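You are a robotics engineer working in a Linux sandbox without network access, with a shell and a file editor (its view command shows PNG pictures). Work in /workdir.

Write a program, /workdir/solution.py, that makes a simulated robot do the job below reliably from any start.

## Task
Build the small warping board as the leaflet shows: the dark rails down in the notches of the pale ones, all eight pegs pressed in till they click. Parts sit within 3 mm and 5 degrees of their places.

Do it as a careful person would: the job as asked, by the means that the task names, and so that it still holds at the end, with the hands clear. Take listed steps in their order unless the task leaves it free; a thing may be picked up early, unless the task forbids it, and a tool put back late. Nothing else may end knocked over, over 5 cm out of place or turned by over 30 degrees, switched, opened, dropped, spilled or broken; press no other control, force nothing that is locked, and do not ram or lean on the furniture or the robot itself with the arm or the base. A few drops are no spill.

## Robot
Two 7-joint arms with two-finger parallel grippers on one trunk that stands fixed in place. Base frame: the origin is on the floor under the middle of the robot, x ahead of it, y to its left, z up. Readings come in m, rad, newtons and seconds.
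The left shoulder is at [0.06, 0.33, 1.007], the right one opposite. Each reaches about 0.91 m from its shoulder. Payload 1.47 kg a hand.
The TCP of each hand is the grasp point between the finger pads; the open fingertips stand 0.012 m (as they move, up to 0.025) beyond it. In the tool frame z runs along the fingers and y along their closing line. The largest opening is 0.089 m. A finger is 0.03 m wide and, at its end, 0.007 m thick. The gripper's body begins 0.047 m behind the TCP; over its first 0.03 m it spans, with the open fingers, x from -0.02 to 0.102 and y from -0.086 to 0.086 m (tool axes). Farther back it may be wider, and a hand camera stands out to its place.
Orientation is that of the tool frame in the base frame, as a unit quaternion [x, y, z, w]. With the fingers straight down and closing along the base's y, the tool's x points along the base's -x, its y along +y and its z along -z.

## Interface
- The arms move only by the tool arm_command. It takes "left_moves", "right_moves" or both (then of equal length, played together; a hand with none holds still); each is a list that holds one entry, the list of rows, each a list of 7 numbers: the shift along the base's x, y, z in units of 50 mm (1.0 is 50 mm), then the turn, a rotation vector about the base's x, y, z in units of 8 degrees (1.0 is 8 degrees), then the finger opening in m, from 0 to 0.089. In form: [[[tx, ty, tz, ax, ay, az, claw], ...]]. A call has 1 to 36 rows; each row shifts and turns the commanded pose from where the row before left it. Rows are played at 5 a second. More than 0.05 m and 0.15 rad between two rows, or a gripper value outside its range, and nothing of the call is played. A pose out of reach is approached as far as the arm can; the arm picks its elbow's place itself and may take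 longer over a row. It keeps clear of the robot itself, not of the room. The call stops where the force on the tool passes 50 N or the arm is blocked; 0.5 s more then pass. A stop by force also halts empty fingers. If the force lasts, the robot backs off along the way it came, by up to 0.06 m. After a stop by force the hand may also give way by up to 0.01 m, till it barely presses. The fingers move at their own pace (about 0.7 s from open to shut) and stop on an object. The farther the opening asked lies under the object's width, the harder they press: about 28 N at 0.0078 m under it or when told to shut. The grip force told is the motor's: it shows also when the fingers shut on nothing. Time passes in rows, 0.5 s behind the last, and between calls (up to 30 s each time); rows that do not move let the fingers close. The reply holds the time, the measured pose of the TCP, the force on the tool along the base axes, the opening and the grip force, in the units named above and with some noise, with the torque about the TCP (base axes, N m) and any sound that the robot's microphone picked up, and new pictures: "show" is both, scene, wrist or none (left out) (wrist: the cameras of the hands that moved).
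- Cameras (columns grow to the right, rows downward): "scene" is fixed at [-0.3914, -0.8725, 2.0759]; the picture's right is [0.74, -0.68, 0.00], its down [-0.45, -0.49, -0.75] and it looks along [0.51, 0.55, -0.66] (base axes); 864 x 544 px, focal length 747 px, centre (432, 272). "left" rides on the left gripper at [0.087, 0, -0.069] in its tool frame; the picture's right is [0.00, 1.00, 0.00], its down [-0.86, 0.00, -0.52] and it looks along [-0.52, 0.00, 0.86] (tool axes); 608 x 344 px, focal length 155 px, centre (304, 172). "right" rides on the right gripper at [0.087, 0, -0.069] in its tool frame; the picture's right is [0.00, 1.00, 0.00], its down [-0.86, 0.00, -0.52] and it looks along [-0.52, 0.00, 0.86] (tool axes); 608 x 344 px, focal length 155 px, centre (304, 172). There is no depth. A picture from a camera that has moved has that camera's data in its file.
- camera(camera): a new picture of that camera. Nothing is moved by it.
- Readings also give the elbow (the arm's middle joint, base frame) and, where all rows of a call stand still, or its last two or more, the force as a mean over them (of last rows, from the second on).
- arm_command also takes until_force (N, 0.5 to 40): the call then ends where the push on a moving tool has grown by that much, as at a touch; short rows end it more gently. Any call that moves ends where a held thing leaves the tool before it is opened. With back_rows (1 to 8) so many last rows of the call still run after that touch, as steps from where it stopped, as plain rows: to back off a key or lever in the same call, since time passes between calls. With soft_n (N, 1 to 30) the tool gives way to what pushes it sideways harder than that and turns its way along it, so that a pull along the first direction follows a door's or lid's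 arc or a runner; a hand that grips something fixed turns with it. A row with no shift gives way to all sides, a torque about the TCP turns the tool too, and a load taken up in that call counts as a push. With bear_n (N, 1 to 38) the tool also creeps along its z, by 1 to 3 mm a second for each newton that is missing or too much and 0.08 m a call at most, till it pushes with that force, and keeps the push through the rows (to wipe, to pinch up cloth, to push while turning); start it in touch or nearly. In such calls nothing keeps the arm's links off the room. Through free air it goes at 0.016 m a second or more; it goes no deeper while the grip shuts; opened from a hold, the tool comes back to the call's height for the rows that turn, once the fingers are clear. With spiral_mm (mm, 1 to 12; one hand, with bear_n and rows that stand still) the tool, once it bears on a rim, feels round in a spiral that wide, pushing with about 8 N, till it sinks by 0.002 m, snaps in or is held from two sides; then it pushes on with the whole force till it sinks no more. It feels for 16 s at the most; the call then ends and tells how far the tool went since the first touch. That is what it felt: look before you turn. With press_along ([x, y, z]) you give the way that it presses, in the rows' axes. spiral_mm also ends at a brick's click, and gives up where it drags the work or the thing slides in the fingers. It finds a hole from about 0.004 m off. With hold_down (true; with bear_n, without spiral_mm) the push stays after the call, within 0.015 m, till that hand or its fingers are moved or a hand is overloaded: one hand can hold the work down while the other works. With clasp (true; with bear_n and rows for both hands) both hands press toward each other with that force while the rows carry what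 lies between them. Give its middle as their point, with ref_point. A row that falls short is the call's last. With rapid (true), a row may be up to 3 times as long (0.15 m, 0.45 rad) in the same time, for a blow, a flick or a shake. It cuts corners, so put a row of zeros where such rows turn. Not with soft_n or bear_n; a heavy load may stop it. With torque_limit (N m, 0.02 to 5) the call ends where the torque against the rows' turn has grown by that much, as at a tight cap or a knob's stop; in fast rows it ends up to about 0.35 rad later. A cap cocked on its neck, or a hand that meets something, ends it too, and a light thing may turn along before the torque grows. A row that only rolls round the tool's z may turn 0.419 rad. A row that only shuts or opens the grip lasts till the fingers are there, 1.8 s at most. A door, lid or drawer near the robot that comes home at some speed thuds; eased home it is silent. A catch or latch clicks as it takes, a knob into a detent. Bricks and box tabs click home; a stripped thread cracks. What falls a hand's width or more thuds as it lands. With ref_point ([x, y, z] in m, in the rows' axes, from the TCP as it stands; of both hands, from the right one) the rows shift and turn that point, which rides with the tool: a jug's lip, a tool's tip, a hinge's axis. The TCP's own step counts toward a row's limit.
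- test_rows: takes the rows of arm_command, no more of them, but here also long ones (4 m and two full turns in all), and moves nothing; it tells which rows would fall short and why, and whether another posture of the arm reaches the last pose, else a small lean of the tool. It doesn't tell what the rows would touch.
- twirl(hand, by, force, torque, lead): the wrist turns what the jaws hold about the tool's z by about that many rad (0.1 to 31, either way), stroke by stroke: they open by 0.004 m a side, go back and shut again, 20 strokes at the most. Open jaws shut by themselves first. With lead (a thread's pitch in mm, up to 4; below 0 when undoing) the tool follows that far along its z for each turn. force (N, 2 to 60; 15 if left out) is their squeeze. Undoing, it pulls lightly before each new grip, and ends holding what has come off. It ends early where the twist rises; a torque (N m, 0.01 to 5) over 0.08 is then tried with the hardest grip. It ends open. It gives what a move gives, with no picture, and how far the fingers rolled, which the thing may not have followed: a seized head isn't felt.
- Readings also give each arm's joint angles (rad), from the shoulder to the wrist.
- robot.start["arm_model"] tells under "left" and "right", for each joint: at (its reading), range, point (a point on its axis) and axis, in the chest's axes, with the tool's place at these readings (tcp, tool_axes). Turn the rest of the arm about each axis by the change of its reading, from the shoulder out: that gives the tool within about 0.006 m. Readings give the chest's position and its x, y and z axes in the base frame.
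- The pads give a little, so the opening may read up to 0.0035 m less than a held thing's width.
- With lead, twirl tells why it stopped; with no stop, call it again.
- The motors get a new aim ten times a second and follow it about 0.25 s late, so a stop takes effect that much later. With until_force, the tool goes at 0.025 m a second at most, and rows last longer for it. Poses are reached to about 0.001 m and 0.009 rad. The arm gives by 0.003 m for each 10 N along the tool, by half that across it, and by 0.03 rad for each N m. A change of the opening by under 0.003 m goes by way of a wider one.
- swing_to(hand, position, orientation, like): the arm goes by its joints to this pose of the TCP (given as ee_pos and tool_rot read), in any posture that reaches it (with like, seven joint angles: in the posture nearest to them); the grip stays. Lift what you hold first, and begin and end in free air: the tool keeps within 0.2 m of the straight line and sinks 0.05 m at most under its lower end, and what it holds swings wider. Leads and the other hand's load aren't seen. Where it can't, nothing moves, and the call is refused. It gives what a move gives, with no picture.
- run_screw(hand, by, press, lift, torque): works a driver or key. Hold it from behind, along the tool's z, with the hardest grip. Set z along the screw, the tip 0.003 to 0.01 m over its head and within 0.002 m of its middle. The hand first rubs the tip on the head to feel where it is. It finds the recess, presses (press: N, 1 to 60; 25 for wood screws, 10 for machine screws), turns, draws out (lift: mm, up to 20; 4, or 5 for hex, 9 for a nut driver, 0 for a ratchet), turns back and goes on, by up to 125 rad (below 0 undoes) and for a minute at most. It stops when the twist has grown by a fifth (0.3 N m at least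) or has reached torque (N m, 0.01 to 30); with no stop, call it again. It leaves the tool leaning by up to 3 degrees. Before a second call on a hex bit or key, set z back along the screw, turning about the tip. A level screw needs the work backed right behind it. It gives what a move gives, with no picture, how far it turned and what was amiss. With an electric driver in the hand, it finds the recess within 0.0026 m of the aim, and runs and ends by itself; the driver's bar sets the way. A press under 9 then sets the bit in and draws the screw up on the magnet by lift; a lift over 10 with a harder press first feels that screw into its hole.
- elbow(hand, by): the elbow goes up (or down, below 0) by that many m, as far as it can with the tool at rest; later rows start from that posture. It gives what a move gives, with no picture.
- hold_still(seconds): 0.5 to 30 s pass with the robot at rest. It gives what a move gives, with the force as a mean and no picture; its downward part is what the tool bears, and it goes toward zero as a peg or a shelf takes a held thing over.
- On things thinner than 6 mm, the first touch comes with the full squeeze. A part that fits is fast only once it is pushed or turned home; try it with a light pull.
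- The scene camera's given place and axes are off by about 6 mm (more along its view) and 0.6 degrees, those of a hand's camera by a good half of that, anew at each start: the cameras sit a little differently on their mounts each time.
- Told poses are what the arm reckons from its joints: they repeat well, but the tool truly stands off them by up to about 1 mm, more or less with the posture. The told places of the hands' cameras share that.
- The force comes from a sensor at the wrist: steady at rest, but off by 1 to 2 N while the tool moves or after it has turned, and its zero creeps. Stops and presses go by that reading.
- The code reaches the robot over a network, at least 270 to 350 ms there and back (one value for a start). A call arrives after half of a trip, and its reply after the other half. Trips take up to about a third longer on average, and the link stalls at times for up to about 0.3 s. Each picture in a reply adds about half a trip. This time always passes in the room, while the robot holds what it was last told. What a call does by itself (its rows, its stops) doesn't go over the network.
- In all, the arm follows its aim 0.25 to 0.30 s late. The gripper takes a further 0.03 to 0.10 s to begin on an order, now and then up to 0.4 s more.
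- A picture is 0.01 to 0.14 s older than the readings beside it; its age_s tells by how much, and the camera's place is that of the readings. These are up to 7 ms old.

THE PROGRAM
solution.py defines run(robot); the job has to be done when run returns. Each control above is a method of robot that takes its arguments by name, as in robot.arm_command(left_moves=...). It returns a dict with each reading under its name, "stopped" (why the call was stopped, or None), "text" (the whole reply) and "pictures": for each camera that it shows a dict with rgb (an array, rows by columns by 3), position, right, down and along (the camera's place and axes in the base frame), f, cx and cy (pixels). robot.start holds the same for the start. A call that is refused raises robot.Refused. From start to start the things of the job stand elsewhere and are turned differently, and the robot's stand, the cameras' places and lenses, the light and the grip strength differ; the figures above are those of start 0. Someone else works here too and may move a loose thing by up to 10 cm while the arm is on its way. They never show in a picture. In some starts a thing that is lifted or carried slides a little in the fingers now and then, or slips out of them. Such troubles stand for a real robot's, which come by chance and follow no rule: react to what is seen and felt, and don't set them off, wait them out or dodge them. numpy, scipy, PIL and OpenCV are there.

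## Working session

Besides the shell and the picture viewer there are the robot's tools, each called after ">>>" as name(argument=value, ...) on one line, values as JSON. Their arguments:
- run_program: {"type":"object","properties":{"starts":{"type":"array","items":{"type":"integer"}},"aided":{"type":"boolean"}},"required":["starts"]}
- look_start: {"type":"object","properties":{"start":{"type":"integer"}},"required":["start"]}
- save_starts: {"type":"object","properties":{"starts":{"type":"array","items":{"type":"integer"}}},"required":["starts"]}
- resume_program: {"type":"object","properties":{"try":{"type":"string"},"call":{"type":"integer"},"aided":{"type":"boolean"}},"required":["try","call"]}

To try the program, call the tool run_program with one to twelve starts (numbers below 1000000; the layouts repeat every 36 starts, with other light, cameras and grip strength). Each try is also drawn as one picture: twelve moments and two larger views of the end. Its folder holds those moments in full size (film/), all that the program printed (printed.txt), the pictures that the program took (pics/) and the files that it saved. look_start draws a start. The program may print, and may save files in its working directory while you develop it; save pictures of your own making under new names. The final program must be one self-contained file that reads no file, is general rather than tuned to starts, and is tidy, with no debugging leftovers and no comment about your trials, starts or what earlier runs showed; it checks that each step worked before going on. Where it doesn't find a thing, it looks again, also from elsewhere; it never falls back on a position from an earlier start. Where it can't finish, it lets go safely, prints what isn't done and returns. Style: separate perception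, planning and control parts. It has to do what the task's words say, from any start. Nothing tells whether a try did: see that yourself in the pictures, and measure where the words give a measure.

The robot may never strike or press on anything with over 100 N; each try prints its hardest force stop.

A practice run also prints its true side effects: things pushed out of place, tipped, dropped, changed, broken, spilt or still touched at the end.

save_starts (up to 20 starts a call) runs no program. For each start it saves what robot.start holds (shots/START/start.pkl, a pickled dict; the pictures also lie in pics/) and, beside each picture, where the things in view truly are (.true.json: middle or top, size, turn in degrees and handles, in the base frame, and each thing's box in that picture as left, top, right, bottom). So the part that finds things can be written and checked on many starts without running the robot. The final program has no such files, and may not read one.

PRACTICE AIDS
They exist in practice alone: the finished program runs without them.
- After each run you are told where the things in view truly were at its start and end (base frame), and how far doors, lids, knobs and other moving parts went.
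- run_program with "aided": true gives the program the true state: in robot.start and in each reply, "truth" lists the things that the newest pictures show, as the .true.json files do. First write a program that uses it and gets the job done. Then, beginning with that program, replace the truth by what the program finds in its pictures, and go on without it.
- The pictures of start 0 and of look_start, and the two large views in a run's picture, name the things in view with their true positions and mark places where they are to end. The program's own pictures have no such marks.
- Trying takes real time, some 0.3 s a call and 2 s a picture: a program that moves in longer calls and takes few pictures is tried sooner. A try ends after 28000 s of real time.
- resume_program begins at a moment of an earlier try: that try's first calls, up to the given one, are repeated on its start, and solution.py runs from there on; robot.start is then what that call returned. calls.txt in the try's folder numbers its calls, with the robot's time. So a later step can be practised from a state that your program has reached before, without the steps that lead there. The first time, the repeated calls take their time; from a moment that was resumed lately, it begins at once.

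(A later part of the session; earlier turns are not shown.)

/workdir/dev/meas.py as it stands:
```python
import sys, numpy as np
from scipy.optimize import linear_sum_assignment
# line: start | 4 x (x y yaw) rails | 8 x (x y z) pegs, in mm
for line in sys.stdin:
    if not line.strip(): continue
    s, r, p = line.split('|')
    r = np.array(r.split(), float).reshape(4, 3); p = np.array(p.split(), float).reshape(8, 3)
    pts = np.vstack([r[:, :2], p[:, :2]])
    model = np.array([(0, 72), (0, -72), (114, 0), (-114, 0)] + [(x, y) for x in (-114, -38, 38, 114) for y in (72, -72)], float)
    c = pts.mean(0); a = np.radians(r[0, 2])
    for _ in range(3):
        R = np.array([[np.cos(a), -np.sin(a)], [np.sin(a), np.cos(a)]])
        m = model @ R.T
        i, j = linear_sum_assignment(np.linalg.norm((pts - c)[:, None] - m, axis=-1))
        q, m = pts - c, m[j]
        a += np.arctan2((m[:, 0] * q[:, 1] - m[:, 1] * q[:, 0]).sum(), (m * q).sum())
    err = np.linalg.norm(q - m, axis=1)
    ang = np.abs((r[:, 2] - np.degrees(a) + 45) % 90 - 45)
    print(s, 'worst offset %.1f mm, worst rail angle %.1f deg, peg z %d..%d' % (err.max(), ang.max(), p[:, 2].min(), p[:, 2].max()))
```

>>> run_program(starts=[72002,72005,72008,72011,72014,72017,72020,72023,72026,72029,72032,72035])

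```text
start 72002: the program ran to its end; ended at 588 s after 254 calls; force stops 0; side effects: none; picture: runs/030_start72002/film.png
truly, at the start (base frame, m): long pale rail middle [0.623, 0.022, 0.75], turned -88.0 degrees; long pale rail middle [0.737, 0.048, 0.75], turned 105.0 degrees; short dark rail middle [0.758, -0.204, 0.75], turned 4.0 degrees; short dark rail middle [0.624, -0.298, 0.75], turned -19.0 degrees; board peg middle [0.69, 0.451, 0.793], turned 180.0 degrees; board peg middle [0.69, 0.401, 0.793], turned 180.0 degrees; board peg middle [0.689, 0.351, 0.793], turned 180.0 degrees; board peg middle [0.689, 0.301, 0.793], turned 180.0 degrees; board peg middle [0.75, 0.45, 0.793], turned 180.0 degrees; board peg middle [0.75, 0.4, 0.793], turned 180.0 degrees; board peg middle [0.749, 0.35, 0.793], turned 180.0 degrees; board peg middle [0.749, 0.3, 0.793], turned 180.0 degrees; door lever middle [0.339, 0.772, 1.021], turned to -0.0 degrees (shut 0.0, open 40.0); door middle [0.05, 0.772, 0.999], turned to 0.0 degrees (shut 0.0, open 100.0)
truly, at the end (base frame, m): long pale rail middle [0.577, 0.08, 0.75], turned -91.0 degrees; long pale rail middle [0.721, 0.078, 0.75], turned 89.0 degrees; short dark rail middle [0.648, -0.035, 0.75], turned -1.0 degrees; short dark rail middle [0.651, 0.193, 0.75], turned -1.0 degrees; board peg middle [0.578, 0.118, 0.789], turned 147.0 degrees; board peg middle [0.577, 0.042, 0.789], turned 108.0 degrees; board peg middle [0.579, 0.194, 0.789], turned 128.0 degrees; board peg middle [0.576, -0.034, 0.789], turned 99.0 degrees; board peg middle [0.722, 0.116, 0.789], turned 152.0 degrees; board peg middle [0.721, 0.04, 0.789], turned 115.0 degrees; board peg middle [0.723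, 0.192, 0.788], turned 132.0 degrees; board peg middle [0.72, -0.036, 0.789], turned 106.0 degrees; peg stand middle [0.719, 0.375, 0.752], turned -90.0 degrees
truly, parts that move: door lever turns from 0 (shut) to 40 (open) degrees: -0 at the start, -0 to -0 on the way, -0 at the end; door turns from 0 (shut) to 100 (open) degrees: 0 at the start, 0 to 0 on the way, 0 at the end
Done: the rails are joined, and all eight pegs have clicked.

start 72005: the program ran to its end; ended at 580 s after 251 calls; force stops 0; side effects: none; picture: runs/030_start72005/film.png
truly, at the start (base frame, m): long pale rail middle [0.606, -0.02, 0.75], turned -93.0 degrees; long pale rail middle [0.726, -0.007, 0.75], turned 87.0 degrees; short dark rail middle [0.748, -0.277, 0.75], turned -1.0 degrees; short dark rail middle [0.633, -0.353, 0.75], turned -9.0 degrees; board peg middle [0.625, 0.33, 0.793], turned -155.0 degrees; board peg middle [0.646, 0.285, 0.793], turned -155.0 degrees; board peg middle [0.667, 0.24, 0.793], turned -155.0 degrees; board peg middle [0.688, 0.194, 0.793], turned -155.0 degrees; board peg middle [0.68, 0.356, 0.793], turned -155.0 degrees; board peg middle [0.701, 0.31, 0.793], turned -155.0 degrees; board peg middle [0.722, 0.265, 0.793], turned -155.0 degrees; board peg middle [0.743, 0.22, 0.793], turned -155.0 degrees; door lever middle [0.339, 0.722, 1.021], turned to -0.0 degrees (shut 0.0, open 40.0); door middle [0.05, 0.722, 0.999], turned to 0.0 degrees (shut 0.0, open 100.0)
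truly, at the end (base frame, m): long pale rail middle [0.582, 0.0, 0.75], turned -93.0 degrees; long pale rail middle [0.726, -0.006, 0.75], turned 87.0 degrees; short dark rail middle [0.649, -0.117, 0.75], turned -2.0 degrees; short dark rail middle [0.66, 0.111, 0.75], turned -2.0 degrees; board peg middle [0.724, -0.044, 0.789], turned 176.0 degrees; board peg middle [0.732, 0.108, 0.789], turned -133.0 degrees; board peg middle [0.721, -0.12, 0.788], turned 116.0 degrees; board peg middle [0.577, -0.114, 0.789], turned -161.0 degrees; board peg middle [0.729, 0.032, 0.789], turned 179.0 degrees; board peg middle [0.585, 0.038, 0.79], turned -147.0 degrees; board peg middle [0.581, -0.038, 0.788], turned -149.0 degrees; board peg middle [0.588, 0.114, 0.789], turned -145.0 degrees; peg stand middle [0.684, 0.275, 0.752], turned -65.0 degrees
truly, parts that move: door lever turns from 0 (shut) to 40 (open) degrees: -0 at the start, -0 to -0 on the way, -0 at the end; door turns from 0 (shut) to 100 (open) degrees: 0 at the start, 0 to 0 on the way, 0 at the end
Done: the rails are joined, and all eight pegs have clicked.

start 72008: the program ran to its end; ended at 800 s after 344 calls; force stops 0; side effects: none; picture: runs/030_start72008/film.png
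truly, at the start (base frame, m): long pale rail middle [0.61, -0.091, 0.75], turned -91.0 degrees; long pale rail middle [0.799, -0.246, 0.75], turned 76.0 degrees; short dark rail middle [0.544, -0.168, 0.75], turned 92.0 degrees; short dark rail middle [0.583, -0.414, 0.75], turned -72.0 degrees; board peg middle [0.603, 0.294, 0.793], turned -172.0 degrees; board peg middle [0.61, 0.244, 0.793], turned -172.0 degrees; board peg middle [0.617, 0.195, 0.793], turned -172.0 degrees; board peg middle [0.625, 0.146, 0.793], turned -172.0 degrees; board peg middle [0.662, 0.303, 0.793], turned -172.0 degrees; board peg middle [0.669, 0.253, 0.793], turned -172.0 degrees; board peg middle [0.677, 0.204, 0.793], turned -172.0 degrees; board peg middle [0.684, 0.154, 0.793], turned -172.0 degrees; peg stand middle [0.643, 0.224, 0.752], turned -82.0 degrees
truly, at the end (base frame, m): long pale rail middle [0.721, -0.082, 0.75], turned -91.0 degrees; long pale rail middle [0.577, -0.079, 0.75], turned 89.0 degrees; short dark rail middle [0.647, -0.195, 0.75], turned 179.0 degrees; short dark rail middle [0.652, 0.033, 0.75], turned -1.0 degrees; board peg middle [0.723, -0.043, 0.79], turned 150.0 degrees; board peg middle [0.721, -0.12, 0.789], turned 127.0 degrees; board peg middle [0.58, 0.035, 0.789], turned -152.0 degrees; board peg middle [0.719, -0.195, 0.789], turned 148.0 degrees; board peg middle [0.578, -0.042, 0.79], turned 156.0 degrees; board peg middle [0.576, -0.117, 0.789], turned -158.0 degrees; board peg middle [0.723, 0.032, 0.789], turned -136.0 degrees; board peg middle [0.575, -0.193, 0.788], turned -152.0 degrees; peg stand middle [0.643, 0.224, 0.752], turned -82.0 degrees; door lever middle [0.339, 0.622, 1.021], turned to -0.0 degrees (shut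 0.0, open 40.0)
truly, parts that move: door lever turns from 0 (shut) to 40 (open) degrees: -0 at the start, -0 to -0 on the way, -0 at the end; door turns from 0 (shut) to 100 (open) degrees: 0 at the start, 0 to 0 on the way, 0 at the end
Taking stock: a part slipped out of the right hand.
Taking stock: a pale rail is not where it was.
Done: the rails are joined, and all eight pegs have clicked.

start 72011: the program ran to its end; ended at 654 s after 279 calls; force stops 0; side effects: none; picture: runs/030_start72011/film.png
truly, at the start (base frame, m): long pale rail middle [0.656, -0.046, 0.75], turned 163.0 degrees; long pale rail middle [0.693, 0.271, 0.75], turned 84.0 degrees; short dark rail middle [0.666, -0.162, 0.75], turned 3.0 degrees; short dark rail middle [0.819, -0.276, 0.75], turned 164.0 degrees; board peg middle [0.538, 0.322, 0.793], turned -172.0 degrees; board peg middle [0.545, 0.273, 0.793], turned -172.0 degrees; board peg middle [0.552, 0.223, 0.793], turned -172.0 degrees; board peg middle [0.559, 0.174, 0.793], turned -172.0 degrees; board peg middle [0.597, 0.331, 0.793], turned -172.0 degrees; board peg middle [0.604, 0.281, 0.793], turned -172.0 degrees; board peg middle [0.611, 0.232, 0.793], turned -172.0 degrees; board peg middle [0.618, 0.182, 0.793], turned -172.0 degrees; door lever middle [0.339, 0.722, 1.021], turned to -0.0 degrees (shut 0.0, open 40.0); door middle [0.05, 0.722, 0.999], turned to 0.0 degrees (shut 0.0, open 100.0)
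truly, at the end (base frame, m): long pale rail middle [0.58, -0.061, 0.75], turned 90.0 degrees; long pale rail middle [0.723, -0.06, 0.75], turned 90.0 degrees; short dark rail middle [0.652, -0.174, 0.75], turned 0.0 degrees; short dark rail middle [0.651, 0.054, 0.75], turned -180.0 degrees; board peg middle [0.724, -0.022, 0.789], turned 161.0 degrees; board peg middle [0.724, -0.098, 0.789], turned 114.0 degrees; board peg middle [0.579, 0.053, 0.789], turned -152.0 degrees; board peg middle [0.724, -0.174, 0.789], turned 157.0 degrees; board peg middle [0.579, -0.023, 0.788], turned 155.0 degrees; board peg middle [0.58, -0.099, 0.789], turned -145.0 degrees; board peg middle [0.723, 0.054, 0.789], turned -137.0 degrees; board peg middle [0.58, -0.174, 0.788], turned -153.0 degrees; peg stand middle [0.578, 0.252, 0.752], turned -82.0 degrees
truly, parts that move: door lever turns from 0 (shut) to 40 (open) degrees: -0 at the start, -0 to -0 on the way, -0 at the end; door turns from 0 (shut) to 100 (open) degrees: 0 at the start, 0 to 0 on the way, 0 at the end
Done: the rails are joined, and all eight pegs have clicked.

start 72014: the program ran to its end; ended at 620 s after 268 calls; force stops 0; side effects: none; picture: runs/030_start72014/film.png
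truly, at the start (base frame, m): long pale rail middle [0.628, -0.091, 0.75], turned 74.0 degrees; long pale rail middle [0.769, -0.043, 0.75], turned -79.0 degrees; short dark rail middle [0.652, -0.273, 0.75], turned 0.0 degrees; short dark rail middle [0.648, -0.357, 0.75], turned 16.0 degrees; board peg middle [0.67, 0.386, 0.793], turned 179.0 degrees; board peg middle [0.668, 0.336, 0.793], turned 179.0 degrees; board peg middle [0.667, 0.286, 0.793], turned 179.0 degrees; board peg middle [0.666, 0.236, 0.793], turned 179.0 degrees; board peg middle [0.73, 0.385, 0.793], turned 179.0 degrees; board peg middle [0.728, 0.335, 0.793], turned 179.0 degrees; board peg middle [0.727, 0.285, 0.793], turned 179.0 degrees; board peg middle [0.726, 0.235, 0.793], turned 179.0 degrees; door lever middle [0.339, 0.722, 1.021], turned to -0.0 degrees (shut 0.0, open 40.0); door middle [0.05, 0.722, 0.999], turned to 0.0 degrees (shut 0.0, open 100.0)
truly, at the end (base frame, m): long pale rail middle [0.578, 0.022, 0.75], turned 90.0 degrees; long pale rail middle [0.722, 0.022, 0.75], turned -90.0 degrees; short dark rail middle [0.651, -0.092, 0.75], turned 0.0 degrees; short dark rail middle [0.65, 0.136, 0.75], turned 0.0 degrees; board peg middle [0.579, 0.059, 0.789], turned 145.0 degrees; board peg middle [0.579, -0.017, 0.789], turned 109.0 degrees; board peg middle [0.578, 0.135, 0.789], turned 114.0 degrees; board peg middle [0.579, -0.093, 0.789], turned 101.0 degrees; board peg middle [0.723, 0.06, 0.789], turned 149.0 degrees; board peg middle [0.723, -0.016, 0.79], turned 116.0 degrees; board peg middle [0.722, 0.136, 0.789], turned 118.0 degrees; board peg middle [0.723, -0.092, 0.789], turned 107.0 degrees; peg stand middle [0.698, 0.31, 0.752], turned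 -91.0 degrees
truly, parts that move: door lever turns from 0 (shut) to 40 (open) degrees: -0 at the start, -0 to -0 on the way, -0 at the end; door turns from 0 (shut) to 100 (open) degrees: 0 at the start, 0 to 0 on the way, 0 at the end
Done: the rails are joined, and all eight pegs have clicked.

start 72017: the program ran to its end; ended at 613 s after 264 calls; force stops 0; side effects: none; picture: runs/030_start72017/film.png
truly, at the start (base frame, m): long pale rail middle [0.6, -0.143, 0.75], turned -103.0 degrees; long pale rail middle [0.703, -0.112, 0.75], turned 87.0 degrees; short dark rail middle [0.787, -0.374, 0.75], turned 13.0 degrees; short dark rail middle [0.677, -0.465, 0.75], turned 172.0 degrees; board peg middle [0.628, 0.242, 0.793], turned -161.0 degrees; board peg middle [0.644, 0.194, 0.793], turned -161.0 degrees; board peg middle [0.66, 0.147, 0.793], turned -161.0 degrees; board peg middle [0.676, 0.1, 0.793], turned -161.0 degrees; board peg middle [0.685, 0.261, 0.793], turned -161.0 degrees; board peg middle [0.701, 0.214, 0.793], turned -161.0 degrees; board peg middle [0.717, 0.166, 0.793], turned -161.0 degrees; board peg middle [0.733, 0.119, 0.793], turned -161.0 degrees; door lever middle [0.339, 0.622, 1.021], turned to -0.0 degrees (shut 0.0, open 40.0); door middle [0.05, 0.622, 0.999], turned to 0.0 degrees (shut 0.0, open 100.0)
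truly, at the end (base frame, m): long pale rail middle [0.56, -0.106, 0.75], turned -93.0 degrees; long pale rail middle [0.704, -0.113, 0.75], turned 87.0 degrees; short dark rail middle [0.637, 0.004, 0.75], turned -3.0 degrees; short dark rail middle [0.626, -0.223, 0.75], turned 177.0 degrees; board peg middle [0.562, -0.069, 0.79], turned 170.0 degrees; board peg middle [0.558, -0.144, 0.789], turned -167.0 degrees; board peg middle [0.565, 0.008, 0.788], turned -154.0 degrees; board peg middle [0.698, -0.227, 0.788], turned 149.0 degrees; board peg middle [0.706, -0.075, 0.789], turned 163.0 degrees; board peg middle [0.702, -0.151, 0.789], turned 102.0 degrees; board peg middle [0.709, 0.001, 0.789], turned -151.0 degrees; board peg middle [0.554, -0.22, 0.789], turned -173.0 degrees; door lever middle [0.339, 0.622, 1.021], turned to -0.0 degrees (shut 0.0, open 40.0); peg stand middle [0.68, 0.179, 0.752], turned -71.0 degrees
truly, parts that move: door lever turns from 0 (shut) to 40 (open) degrees: -0 at the start, -0 to -0 on the way, -0 at the end; door turns from 0 (shut) to 100 (open) degrees: 0 at the start, 0 to 0 on the way, 0 at the end
Done: the rails are joined, and all eight pegs have clicked.

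start 72020: the program ran to its end; ended at 594 s after 262 calls; force stops 0; side effects: none; picture: runs/030_start72020/film.png
truly, at the start (base frame, m): long pale rail middle [0.531, 0.043, 0.75], turned 93.0 degrees; long pale rail middle [0.679, 0.033, 0.75], turned -62.0 degrees; short dark rail middle [0.663, -0.186, 0.75], turned -2.0 degrees; short dark rail middle [0.66, -0.269, 0.75], turned 11.0 degrees; board peg middle [0.619, 0.446, 0.793], turned 180.0 degrees; board peg middle [0.619, 0.396, 0.793], turned 180.0 degrees; board peg middle [0.618, 0.346, 0.793], turned 180.0 degrees; board peg middle [0.618, 0.296, 0.793], turned 180.0 degrees; board peg middle [0.679, 0.445, 0.793], turned 180.0 degrees; board peg middle [0.679, 0.395, 0.793], turned 180.0 degrees; board peg middle [0.678, 0.345, 0.793], turned 180.0 degrees; board peg middle [0.678, 0.295, 0.793], turned 180.0 degrees; peg stand middle [0.648, 0.37, 0.752], turned -90.0 degrees; leaflet middle [0.89, 0.248, 0.873], turned -93.0 degrees
truly, at the end (base frame, m): long pale rail middle [0.576, 0.079, 0.75], turned 90.0 degrees; long pale rail middle [0.721, 0.08, 0.75], turned -90.0 degrees; short dark rail middle [0.649, -0.034, 0.75], turned 0.0 degrees; short dark rail middle [0.648, 0.194, 0.75], turned 0.0 degrees; board peg middle [0.721, 0.118, 0.789], turned 151.0 degrees; board peg middle [0.721, 0.042, 0.789], turned 114.0 degrees; board peg middle [0.72, 0.194, 0.789], turned 131.0 degrees; board peg middle [0.721, -0.034, 0.788], turned 118.0 degrees; board peg middle [0.576, 0.117, 0.789], turned 147.0 degrees; board peg middle [0.577, 0.041, 0.789], turned 109.0 degrees; board peg middle [0.576, 0.193, 0.789], turned 129.0 degrees; board peg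 middle [0.577, -0.035, 0.788], turned 100.0 degrees; peg stand middle [0.648, 0.37, 0.752], turned -90.0 degrees
Done: the rails are joined, and all eight pegs have clicked.

start 72023: the program ran to its end; ended at 895 s after 409 calls; force stops 0; side effects: none; picture: runs/030_start72023/film.png
truly, at the start (base frame, m): long pale rail middle [0.579, -0.104, 0.75], turned -84.0 degrees; long pale rail middle [0.738, 0.165, 0.75], turned -104.0 degrees; short dark rail middle [0.653, -0.358, 0.75], turned 13.0 degrees; short dark rail middle [0.782, -0.219, 0.75], turned 152.0 degrees; board peg middle [0.565, 0.245, 0.793], turned 179.0 degrees; board peg middle [0.565, 0.196, 0.793], turned 179.0 degrees; board peg middle [0.565, 0.146, 0.793], turned 179.0 degrees; board peg middle [0.564, 0.096, 0.793], turned 179.0 degrees; board peg middle [0.625, 0.245, 0.793], turned 179.0 degrees; board peg middle [0.625, 0.195, 0.793], turned 179.0 degrees; board peg middle [0.625, 0.145, 0.793], turned 179.0 degrees; board peg middle [0.624, 0.095, 0.793], turned 179.0 degrees; peg stand middle [0.595, 0.17, 0.752], turned -91.0 degrees
truly, at the end (base frame, m): long pale rail middle [0.582, -0.137, 0.75], turned -90.0 degrees; long pale rail middle [0.726, -0.138, 0.75], turned -91.0 degrees; short dark rail middle [0.655, -0.024, 0.75], turned -1.0 degrees; short dark rail middle [0.653, -0.251, 0.75], turned 179.0 degrees; board peg middle [0.727, -0.1, 0.79], turned -179.0 degrees; board peg middle [0.726, -0.176, 0.789], turned 145.0 degrees; board peg middle [0.583, -0.023, 0.79], turned -154.0 degrees; board peg middle [0.581, -0.251, 0.789], turned 155.0 degrees; board peg middle [0.583, -0.099, 0.789], turned 149.0 degrees;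 board peg middle [0.582, -0.175, 0.788], turned -150.0 degrees; board peg middle [0.728, -0.024, 0.789], turned -130.0 degrees; board peg middle [0.725, -0.252, 0.788], turned 149.0 degrees; peg stand middle [0.594, 0.17, 0.752], turned -91.0 degrees
truly, parts that move: door turns from 0 (shut) to 100 (open) degrees: 0 at the start, 0 to 0 on the way, 0 at the end
Taking stock: a dark rail does not go down into its place.
Done: the rails are joined, and all eight pegs have clicked.

start 72026: the program ran to its end; ended at 637 s after 276 calls; force stops 0; side effects: none; picture: runs/030_start72026/film.png
truly, at the start (base frame, m): long pale rail middle [0.609, 0.068, 0.75], turned -94.0 degrees; long pale rail middle [0.746, 0.033, 0.75], turned -76.0 degrees; short dark rail middle [0.766, -0.196, 0.75], turned -12.0 degrees; short dark rail middle [0.712, -0.283, 0.75], turned -7.0 degrees; board peg middle [0.728, 0.387, 0.793], turned 166.0 degrees; board peg middle [0.715, 0.338, 0.793], turned 166.0 degrees; board peg middle [0.703, 0.29, 0.793], turned 166.0 degrees; board peg middle [0.691, 0.241, 0.793], turned 166.0 degrees; board peg middle [0.786, 0.372, 0.793], turned 166.0 degrees; board peg middle [0.774, 0.324, 0.793], turned 166.0 degrees; board peg middle [0.761, 0.275, 0.793], turned 166.0 degrees; board peg middle [0.749, 0.227, 0.793], turned 166.0 degrees; door lever middle [0.389, 0.772, 1.021], turned to -0.0 degrees (shut 0.0, open 40.0); door middle [0.1, 0.772, 0.999], turned to 0.0 degrees (shut 0.0, open 100.0)
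truly, at the end (base frame, m): long pale rail middle [0.591, 0.018, 0.75], turned -90.0 degrees; long pale rail middle [0.735, 0.017, 0.75], turned -90.0 degrees; short dark rail middle [0.663, 0.132, 0.75], turned 0.0 degrees; short dark rail middle [0.663, -0.096, 0.75], turned 0.0 degrees; board peg middle [0.591, 0.056, 0.788], turned 134.0 degrees; board peg middle [0.591, -0.02, 0.789], turned 109.0 degrees; board peg middle [0.591, 0.132, 0.789], turned 113.0 degrees; board peg middle [0.591, -0.096, 0.789], turned 100.0 degrees; board peg middle [0.736, 0.055, 0.79], turned 142.0 degrees; board peg middle [0.735, -0.02, 0.789], turned 115.0 degrees; board peg middle [0.735, 0.131, 0.789], turned 118.0 degrees; board peg middle [0.735, -0.097, 0.789], turned 106.0 degrees; peg stand middle [0.738, 0.307, 0.752], turned -104.0 degrees
truly, parts that move: door lever turns from 0 (shut) to 40 (open) degrees: -0 at the start, -0 to -0 on the way, -0 at the end; door turns from 0 (shut) to 100 (open) degrees: 0 at the start, 0 to 0 on the way, 0 at the end
Done: the rails are joined, and all eight pegs have clicked.

start 72029: the program ran to its end; ended at 703 s after 309 calls; force stops 0; side effects: none; picture: runs/030_start72029/film.png
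truly, at the start (base frame, m): long pale rail middle [0.575, -0.111, 0.75], turned -85.0 degrees; long pale rail middle [0.739, 0.083, 0.75], turned 84.0 degrees; short dark rail middle [0.735, -0.174, 0.75], turned 165.0 degrees; short dark rail middle [0.73, -0.282, 0.75], turned -12.0 degrees; board peg middle [0.573, 0.352, 0.793], turned -177.0 degrees; board peg middle [0.576, 0.302, 0.793], turned -177.0 degrees; board peg middle [0.578, 0.252, 0.793], turned -177.0 degrees; board peg middle [0.581, 0.202, 0.793], turned -177.0 degrees; board peg middle [0.633, 0.355, 0.793], turned -177.0 degrees; board peg middle [0.636, 0.305, 0.793], turned -177.0 degrees; board peg middle [0.638, 0.255, 0.793], turned -177.0 degrees; board peg middle [0.641, 0.205, 0.793], turned -177.0 degrees; door lever middle [0.339, 0.722, 1.021], turned to -0.0 degrees (shut 0.0, open 40.0); door middle [0.05, 0.722, 0.999], turned to 0.0 degrees (shut 0.0, open 100.0)
truly, at the end (base frame, m): long pale rail middle [0.577, -0.078, 0.75], turned -91.0 degrees; long pale rail middle [0.721, -0.08, 0.75], turned 89.0 degrees; short dark rail middle [0.647, -0.193, 0.75], turned 179.0 degrees; short dark rail middle [0.65, 0.034, 0.75], turned -1.0 degrees; board peg middle [0.721, -0.043, 0.789], turned 139.0 degrees; board peg middle [0.72, -0.118, 0.788], turned 131.0 degrees; board peg middle [0.578, 0.035, 0.789], turned 116.0 degrees; board peg middle [0.719, -0.194, 0.788], turned 155.0 degrees; board peg middle [0.577, -0.04, 0.788], turned 144.0 degrees; board peg middle [0.577, -0.117, 0.789], turned 97.0 degrees; board peg middle [0.722, 0.033, 0.789], turned 119.0 degrees; board peg middle [0.575, -0.192, 0.788], turned 103.0 degrees; peg stand middle [0.607, 0.278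, 0.752], turned -87.0 degrees
truly, parts that move: door lever turns from 0 (shut) to 40 (open) degrees: -0 at the start, -0 to -0 on the way, -0 at the end; door turns from 0 (shut) to 100 (open) degrees: 0 at the start, 0 to 0 on the way, 0 at the end
Done: the rails are joined, and all eight pegs have clicked.

start 72032: the program ran to its end; ended at 675 s after 283 calls; force stops 0; side effects: none; picture: runs/030_start72032/film.png
truly, at the start (base frame, m): long pale rail middle [0.606, -0.036, 0.75], turned -84.0 degrees; long pale rail middle [0.691, -0.172, 0.75], turned -86.0 degrees; short dark rail middle [0.77, -0.157, 0.75], turned 86.0 degrees; short dark rail middle [0.642, -0.416, 0.75], turned -14.0 degrees; board peg middle [0.694, 0.319, 0.793], turned 180.0 degrees; board peg middle [0.694, 0.269, 0.793], turned 180.0 degrees; board peg middle [0.693, 0.219, 0.793], turned 180.0 degrees; board peg middle [0.693, 0.169, 0.793], turned 180.0 degrees; board peg middle [0.754, 0.318, 0.793], turned 180.0 degrees; board peg middle [0.754, 0.268, 0.793], turned 180.0 degrees; board peg middle [0.753, 0.218, 0.793], turned 180.0 degrees; board peg middle [0.753, 0.168, 0.793], turned 180.0 degrees; door lever middle [0.339, 0.672, 1.021], turned to -0.0 degrees (shut 0.0, open 40.0); door middle [0.05, 0.672, 0.999], turned to 0.0 degrees (shut 0.0, open 100.0)
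truly, at the end (base frame, m): long pale rail middle [0.553, -0.06, 0.75], turned -90.0 degrees; long pale rail middle [0.697, -0.06, 0.75], turned -90.0 degrees; short dark rail middle [0.625, 0.054, 0.75], turned 0.0 degrees; short dark rail middle [0.625, -0.174, 0.75], turned 0.0 degrees; board peg middle [0.553, -0.022, 0.789], turned 145.0 degrees; board peg middle [0.553, -0.098, 0.789], turned 97.0 degrees; board peg middle [0.553, 0.054, 0.788], turned -151.0 degrees; board peg middle [0.553, -0.174, 0.789], turned -165.0 degrees; board peg middle [0.698, -0.022, 0.789], turned 152.0 degrees; board peg middle [0.697, -0.098, 0.789], turned 103.0 degrees; board peg middle [0.698, 0.054, 0.789], turned 118.0 degrees; board peg middle [0.697, -0.174, 0.788], turned 94.0 degrees; peg stand middle [0.724, 0.243, 0.752], turned -90.0 degrees
truly, parts that move: door lever turns from 0 (shut) to 40 (open) degrees: -0 at the start, -0 to -0 on the way, -0 at the end; door turns from 0 (shut) to 100 (open) degrees: 0 at the start, 0 to 0 on the way, 0 at the end
Taking stock: a pale rail is not where it was.
Done: the rails are joined, and all eight pegs have clicked.

start 72035: the program ran to its end; ended at 765 s after 321 calls; force stops 0; side effects: none; picture: runs/030_start72035/film.png
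truly, at the start (base frame, m): long pale rail middle [0.594, -0.09, 0.75], turned -68.0 degrees; long pale rail middle [0.724, -0.138, 0.75], turned -90.0 degrees; short dark rail middle [0.687, -0.339, 0.75], turned -10.0 degrees; short dark rail middle [0.762, -0.433, 0.75], turned 1.0 degrees; board peg middle [0.588, 0.271, 0.793], turned -173.0 degrees; board peg middle [0.595, 0.221, 0.793], turned -173.0 degrees; board peg middle [0.601, 0.171, 0.793], turned -173.0 degrees; board peg middle [0.607, 0.122, 0.793], turned -173.0 degrees; board peg middle [0.648, 0.278, 0.793], turned -173.0 degrees; board peg middle [0.654, 0.229, 0.793], turned -173.0 degrees; board peg middle [0.661, 0.179, 0.793], turned -173.0 degrees; board peg middle [0.667, 0.13, 0.793], turned -173.0 degrees; peg stand middle [0.628, 0.2, 0.752], turned -83.0 degrees
truly, at the end (base frame, m): long pale rail middle [0.566, -0.098, 0.75], turned -89.0 degrees; long pale rail middle [0.709, -0.094, 0.75], turned -89.0 degrees; short dark rail middle [0.639, -0.21, 0.75], turned 1.0 degrees; short dark rail middle [0.636, 0.018, 0.75], turned 1.0 degrees; board peg middle [0.71, -0.132, 0.79], turned 158.0 degrees; board peg middle [0.565, -0.059, 0.789], turned 102.0 degrees; board peg middle [0.565, 0.016, 0.789], turned -152.0 degrees; board peg middle [0.711, -0.208, 0.789], turned 147.0 degrees; board peg middle [0.709, -0.057, 0.788], turned 150.0 degrees; board peg middle [0.566, -0.136, 0.789], turned -156.0 degrees; board peg middle [0.708, 0.02, 0.789], turned -135.0 degrees; board peg middle [0.567, -0.212, 0.79], turned -151.0 degrees; peg stand middle [0.627, 0.199, 0.752], turned -83.0 degrees; door lever middle [0.339, 0.622, 1.021], turned to -0.0 degrees (shut 0.0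, open 40.0)
truly, parts that move: door lever turns from 0 (shut) to 40 (open) degrees: -0 at the start, -0 to -0 on the way, -0 at the end; door turns from 0 (shut) to 100 (open) degrees: 0 at the start, 0 to 0 on the way, 0 at the end
Taking stock: a dark rail is not where it was.
Taking stock: a part slipped out of the right hand.
Done: the rails are joined, and all eight pegs have clicked.
```

```bash
cd /workdir/dev && python3 meas.py <<'EOF'
72002|577 80 -91 721 78 89 648 -35 -1 651 193 -1|578 118 789 577 42 789 579 194 789 576 -34 789 722 116 789 721 40 789 723 192 788 720 -36 789
72005|582 0 -93 726 -6 87 649 -117 -2 660 111 -2|724 -44 789 732 108 789 721 -120 788 577 -114 789 729 32 789 585 38 790 581 -38 788 588 114 789
72008|721 -82 -91 577 -79 89 647 -195 179 652 33 -1|723 -43 790 721 -120 789 580 35 789 719 -195 789 578 -42 790 576 -117 789 723 32 789 575 -193 788
72011|580 -61 90 723 -60 90 652 -174 0 651 54 -180|724 -22 789 724 -98 789 579 53 789 724 -174 789 579 -23 788 580 -99 789 723 54 789 580 -174 788
72014|578 22 90 722 22 -90 651 -92 0 650 136 0|579 59 789 579 -17 789 578 135 789 579 -93 789 723 60 789 723 -16 790 722 136 789 723 -92 789
72017|560 -106 -93 704 -113 87 637 4 -3 626 -223 177|562 -69 790 558 -144 789 565 8 788 698 -227 788 706 -75 789 702 -151 789 709 1 789 554 -220 789
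72020|576 79 90 721 80 -90 649 -34 0 648 194 0|721 118 789 721 42 789 720 194 789 721 -34 788 576 117 789 577 41 789 576 193 789 577 -35 788
72023|582 -137 -90 726 -138 -91 655 -24 -1 653 -251 179|727 -100 790 726 -176 789 583 -23 790 581 -251 789 583 -99 789 582 -175 788 728 -24 789 725 -252 788
72026|591 18 -90 735 17 -90 663 132 0 663 -96 0|591 56 788 591 -20 789 591 132 789 591 -96 789 736 55 790 735 -20 789 735 131 789 735 -97 789
72029|577 -78 -91 721 -80 89 647 -193 179 650 34 -1|721 -43 789 720 -118 788 578 35 789 719 -194 788 577 -40 788 577 -117 789 722 33 789 575 -192 788
72032|553 -60 -90 697 -60 -90 625 54 0 625 -174 0|553 -22 789 553 -98 789 553 54 788 553 -174 789 698 -22 789 697 -98 789 698 54 789 697 -174 788
72035|566 -98 -89 709 -94 -89 639 -210 1 636 18 1|710 -132 790 565 -59 789 565 16 789 711 -208 789 709 -57 788 566 -136 789 708 20 789 567 -212 790
EOF
cd /workdir; ls runs/030_start72023/pics | wc -l; ls runs/030_start72023/pics | grep png | tr '\n' ' '; sed -n 60,260p runs/030_start72023/calls.txt | cut -c1-110 | awk 'NR%1==0' | head -30
```

```text
72002 worst offset 0.4 mm, worst rail angle 0.2 deg, peg z 788..789
72005 worst offset 0.9 mm, worst rail angle 0.6 deg, peg z 788..790
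72008 worst offset 1.3 mm, worst rail angle 0.1 deg, peg z 788..790
72011 worst offset 0.7 mm, worst rail angle 0.3 deg, peg z 788..789
72014 worst offset 0.9 mm, worst rail angle 0.3 deg, peg z 789..790
72017 worst offset 0.9 mm, worst rail angle 0.2 deg, peg z 788..790
72020 worst offset 0.6 mm, worst rail angle 0.3 deg, peg z 788..789
72023 worst offset 0.7 mm, worst rail angle 0.5 deg, peg z 788..790
72026 worst offset 1.0 mm, worst rail angle 0.1 deg, peg z 788..790
72029 worst offset 1.0 mm, worst rail angle 0.2 deg, peg z 788..789
72032 worst offset 0.8 mm, worst rail angle 0.1 deg, peg z 788..789
72035 worst offset 1.5 mm, worst rail angle 0.0 deg, peg z 788..790
184
000_left.png 000_right.png 000_scene.png 011_left.png 012_right.png 015_left.png 019_left.png 024_left.png 027_left.png 030_right.png 033_right.png 037_right.png 040_right.png 044_right.png 049_right.png 055_right.png 057_right.png 063_right.png 069_right.png 073_right.png 078_right.png 090_right.png 092_right.png 097_right.png 114_right.png 116_right.png 118_right.png 121_right.png 123_right.png 125_right.png 128_right.png 130_right.png 132_right.png 135_right.png 137_right.png 139_right.png 141_right.png 144_right.png 146_right.png 148_right.png 151_right.png 153_right.png 155_right.png 159_right.png 161_right.png 163_right.png 165_right.png 168_right.png 170_right.png 172_right.png 185_right.png 201_right.png 204_right.png 209_right.png 212_right.png 221_right.png 228_left.png 229_right.png 231_right.png 236_right.png 254_right.png 256_right.png 268_right.png 270_right.png 275_right.png 281_right.png 292_right.png 294_right.png 296_right.png 298_right.png 304_right.png 315_right.png 317_right.png 326_right.png 332_right.png 339_right.png 347_right.png 358_left.png 366_left.png 374_left.png 382_left.png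 389_left.png 397_left.png 406_right.png 412_right.png 420_right.png 429_left.png 437_left.png 444_left.png 452_left.png 461_left.png 463_right.png 60 156.5 s arm_command
61 158.2 s arm_command
62 159.8 s arm_command
63 161.5 s arm_command
64 163.2 s arm_command
65 164.4 s arm_command
66 166.2 s arm_command
67 167.5 s arm_command
68 169.5 s elbow
69 173.6 s arm_command
70 175.3 s arm_command
71 178.4 s arm_command
72 179.6 s arm_command
73 183.7 s arm_command
74 185.4 s arm_command
75 187.3 s arm_command
76 188.9 s arm_command
77 190.6 s arm_command
78 192.2 s arm_command
79 193.9 s arm_command
80 195.5 s arm_command
81 197.2 s arm_command
82 198.8 s arm_command
83 200.5 s arm_command
84 202.1 s arm_command
85 203.7 s arm_command
86 205.3 s arm_command
87 206.6 s arm_command
88 209.6 s arm_command
89 210.8 s arm_command
```

View /workdir/runs/030_start72023/film.png

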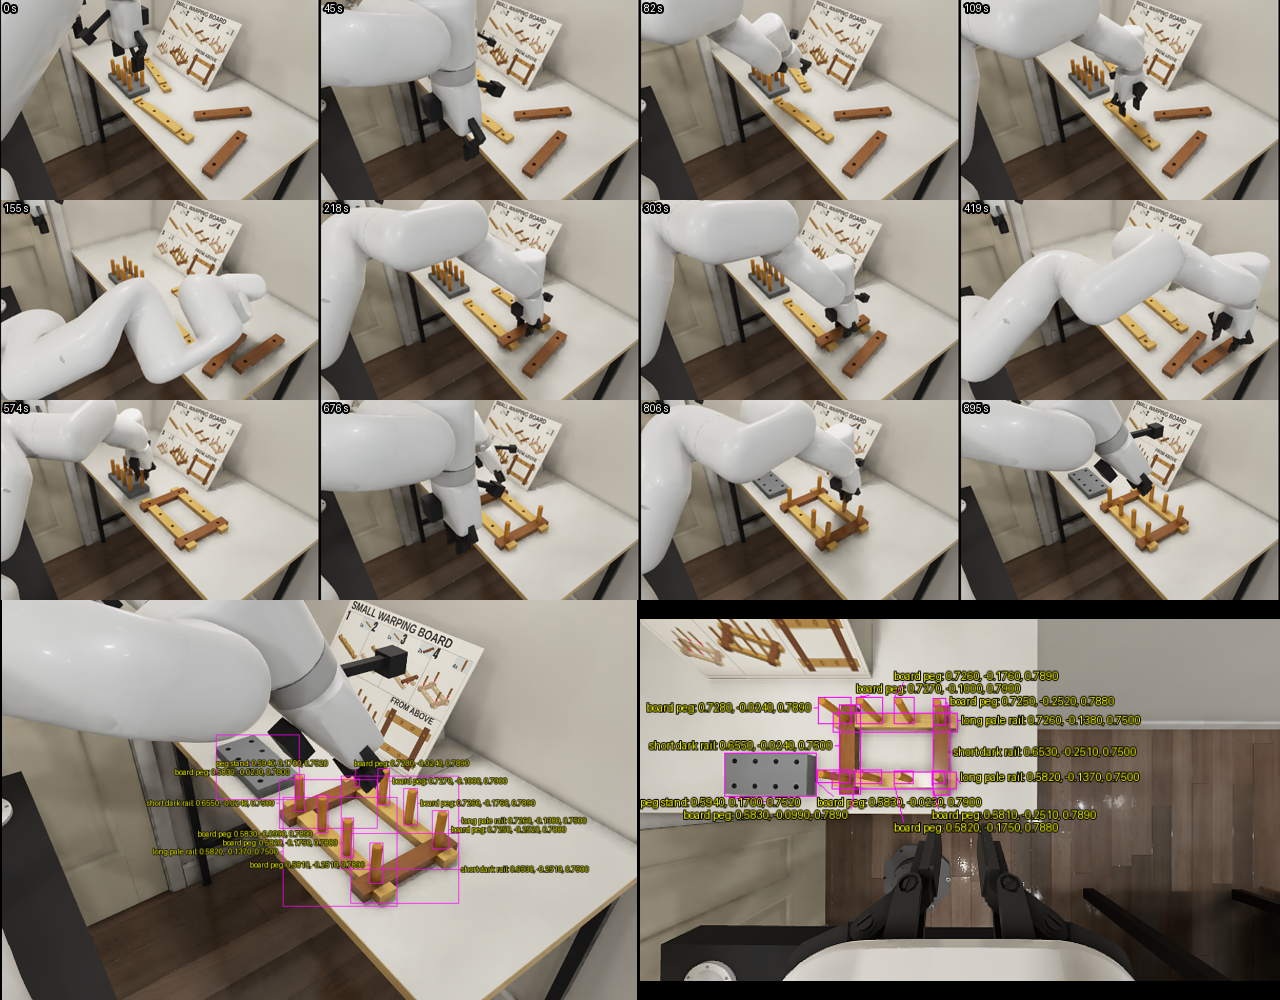

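```bash
cd /workdir; for d in runs/028_start288 runs/029_start3601 runs/030_start72035; do cmp solution.py $d/solution.py && echo same; done; grep -nE "open\(|truth|pickle|imwrite|\.save|TODO|debug" solution.py; echo "slips:"; grep -c "slipped" runs/02[89]_*/printed.txt runs/030_*/printed.txt | awk -F: '$2>0{t++; n+=$2} END{print t" tries, "n" slips"}'; echo "moved:"; grep -l "not where it was" runs/02[89]_*/printed.txt runs/030_*/printed.txt | wc -l; echo "done:"; grep -l "^Done" runs/02[89]_*/printed.txt runs/030_*/printed.txt | wc -l
```

```text
same
same
same
slips:
9 tries, 12 slips
moved:
13
done:
36
```

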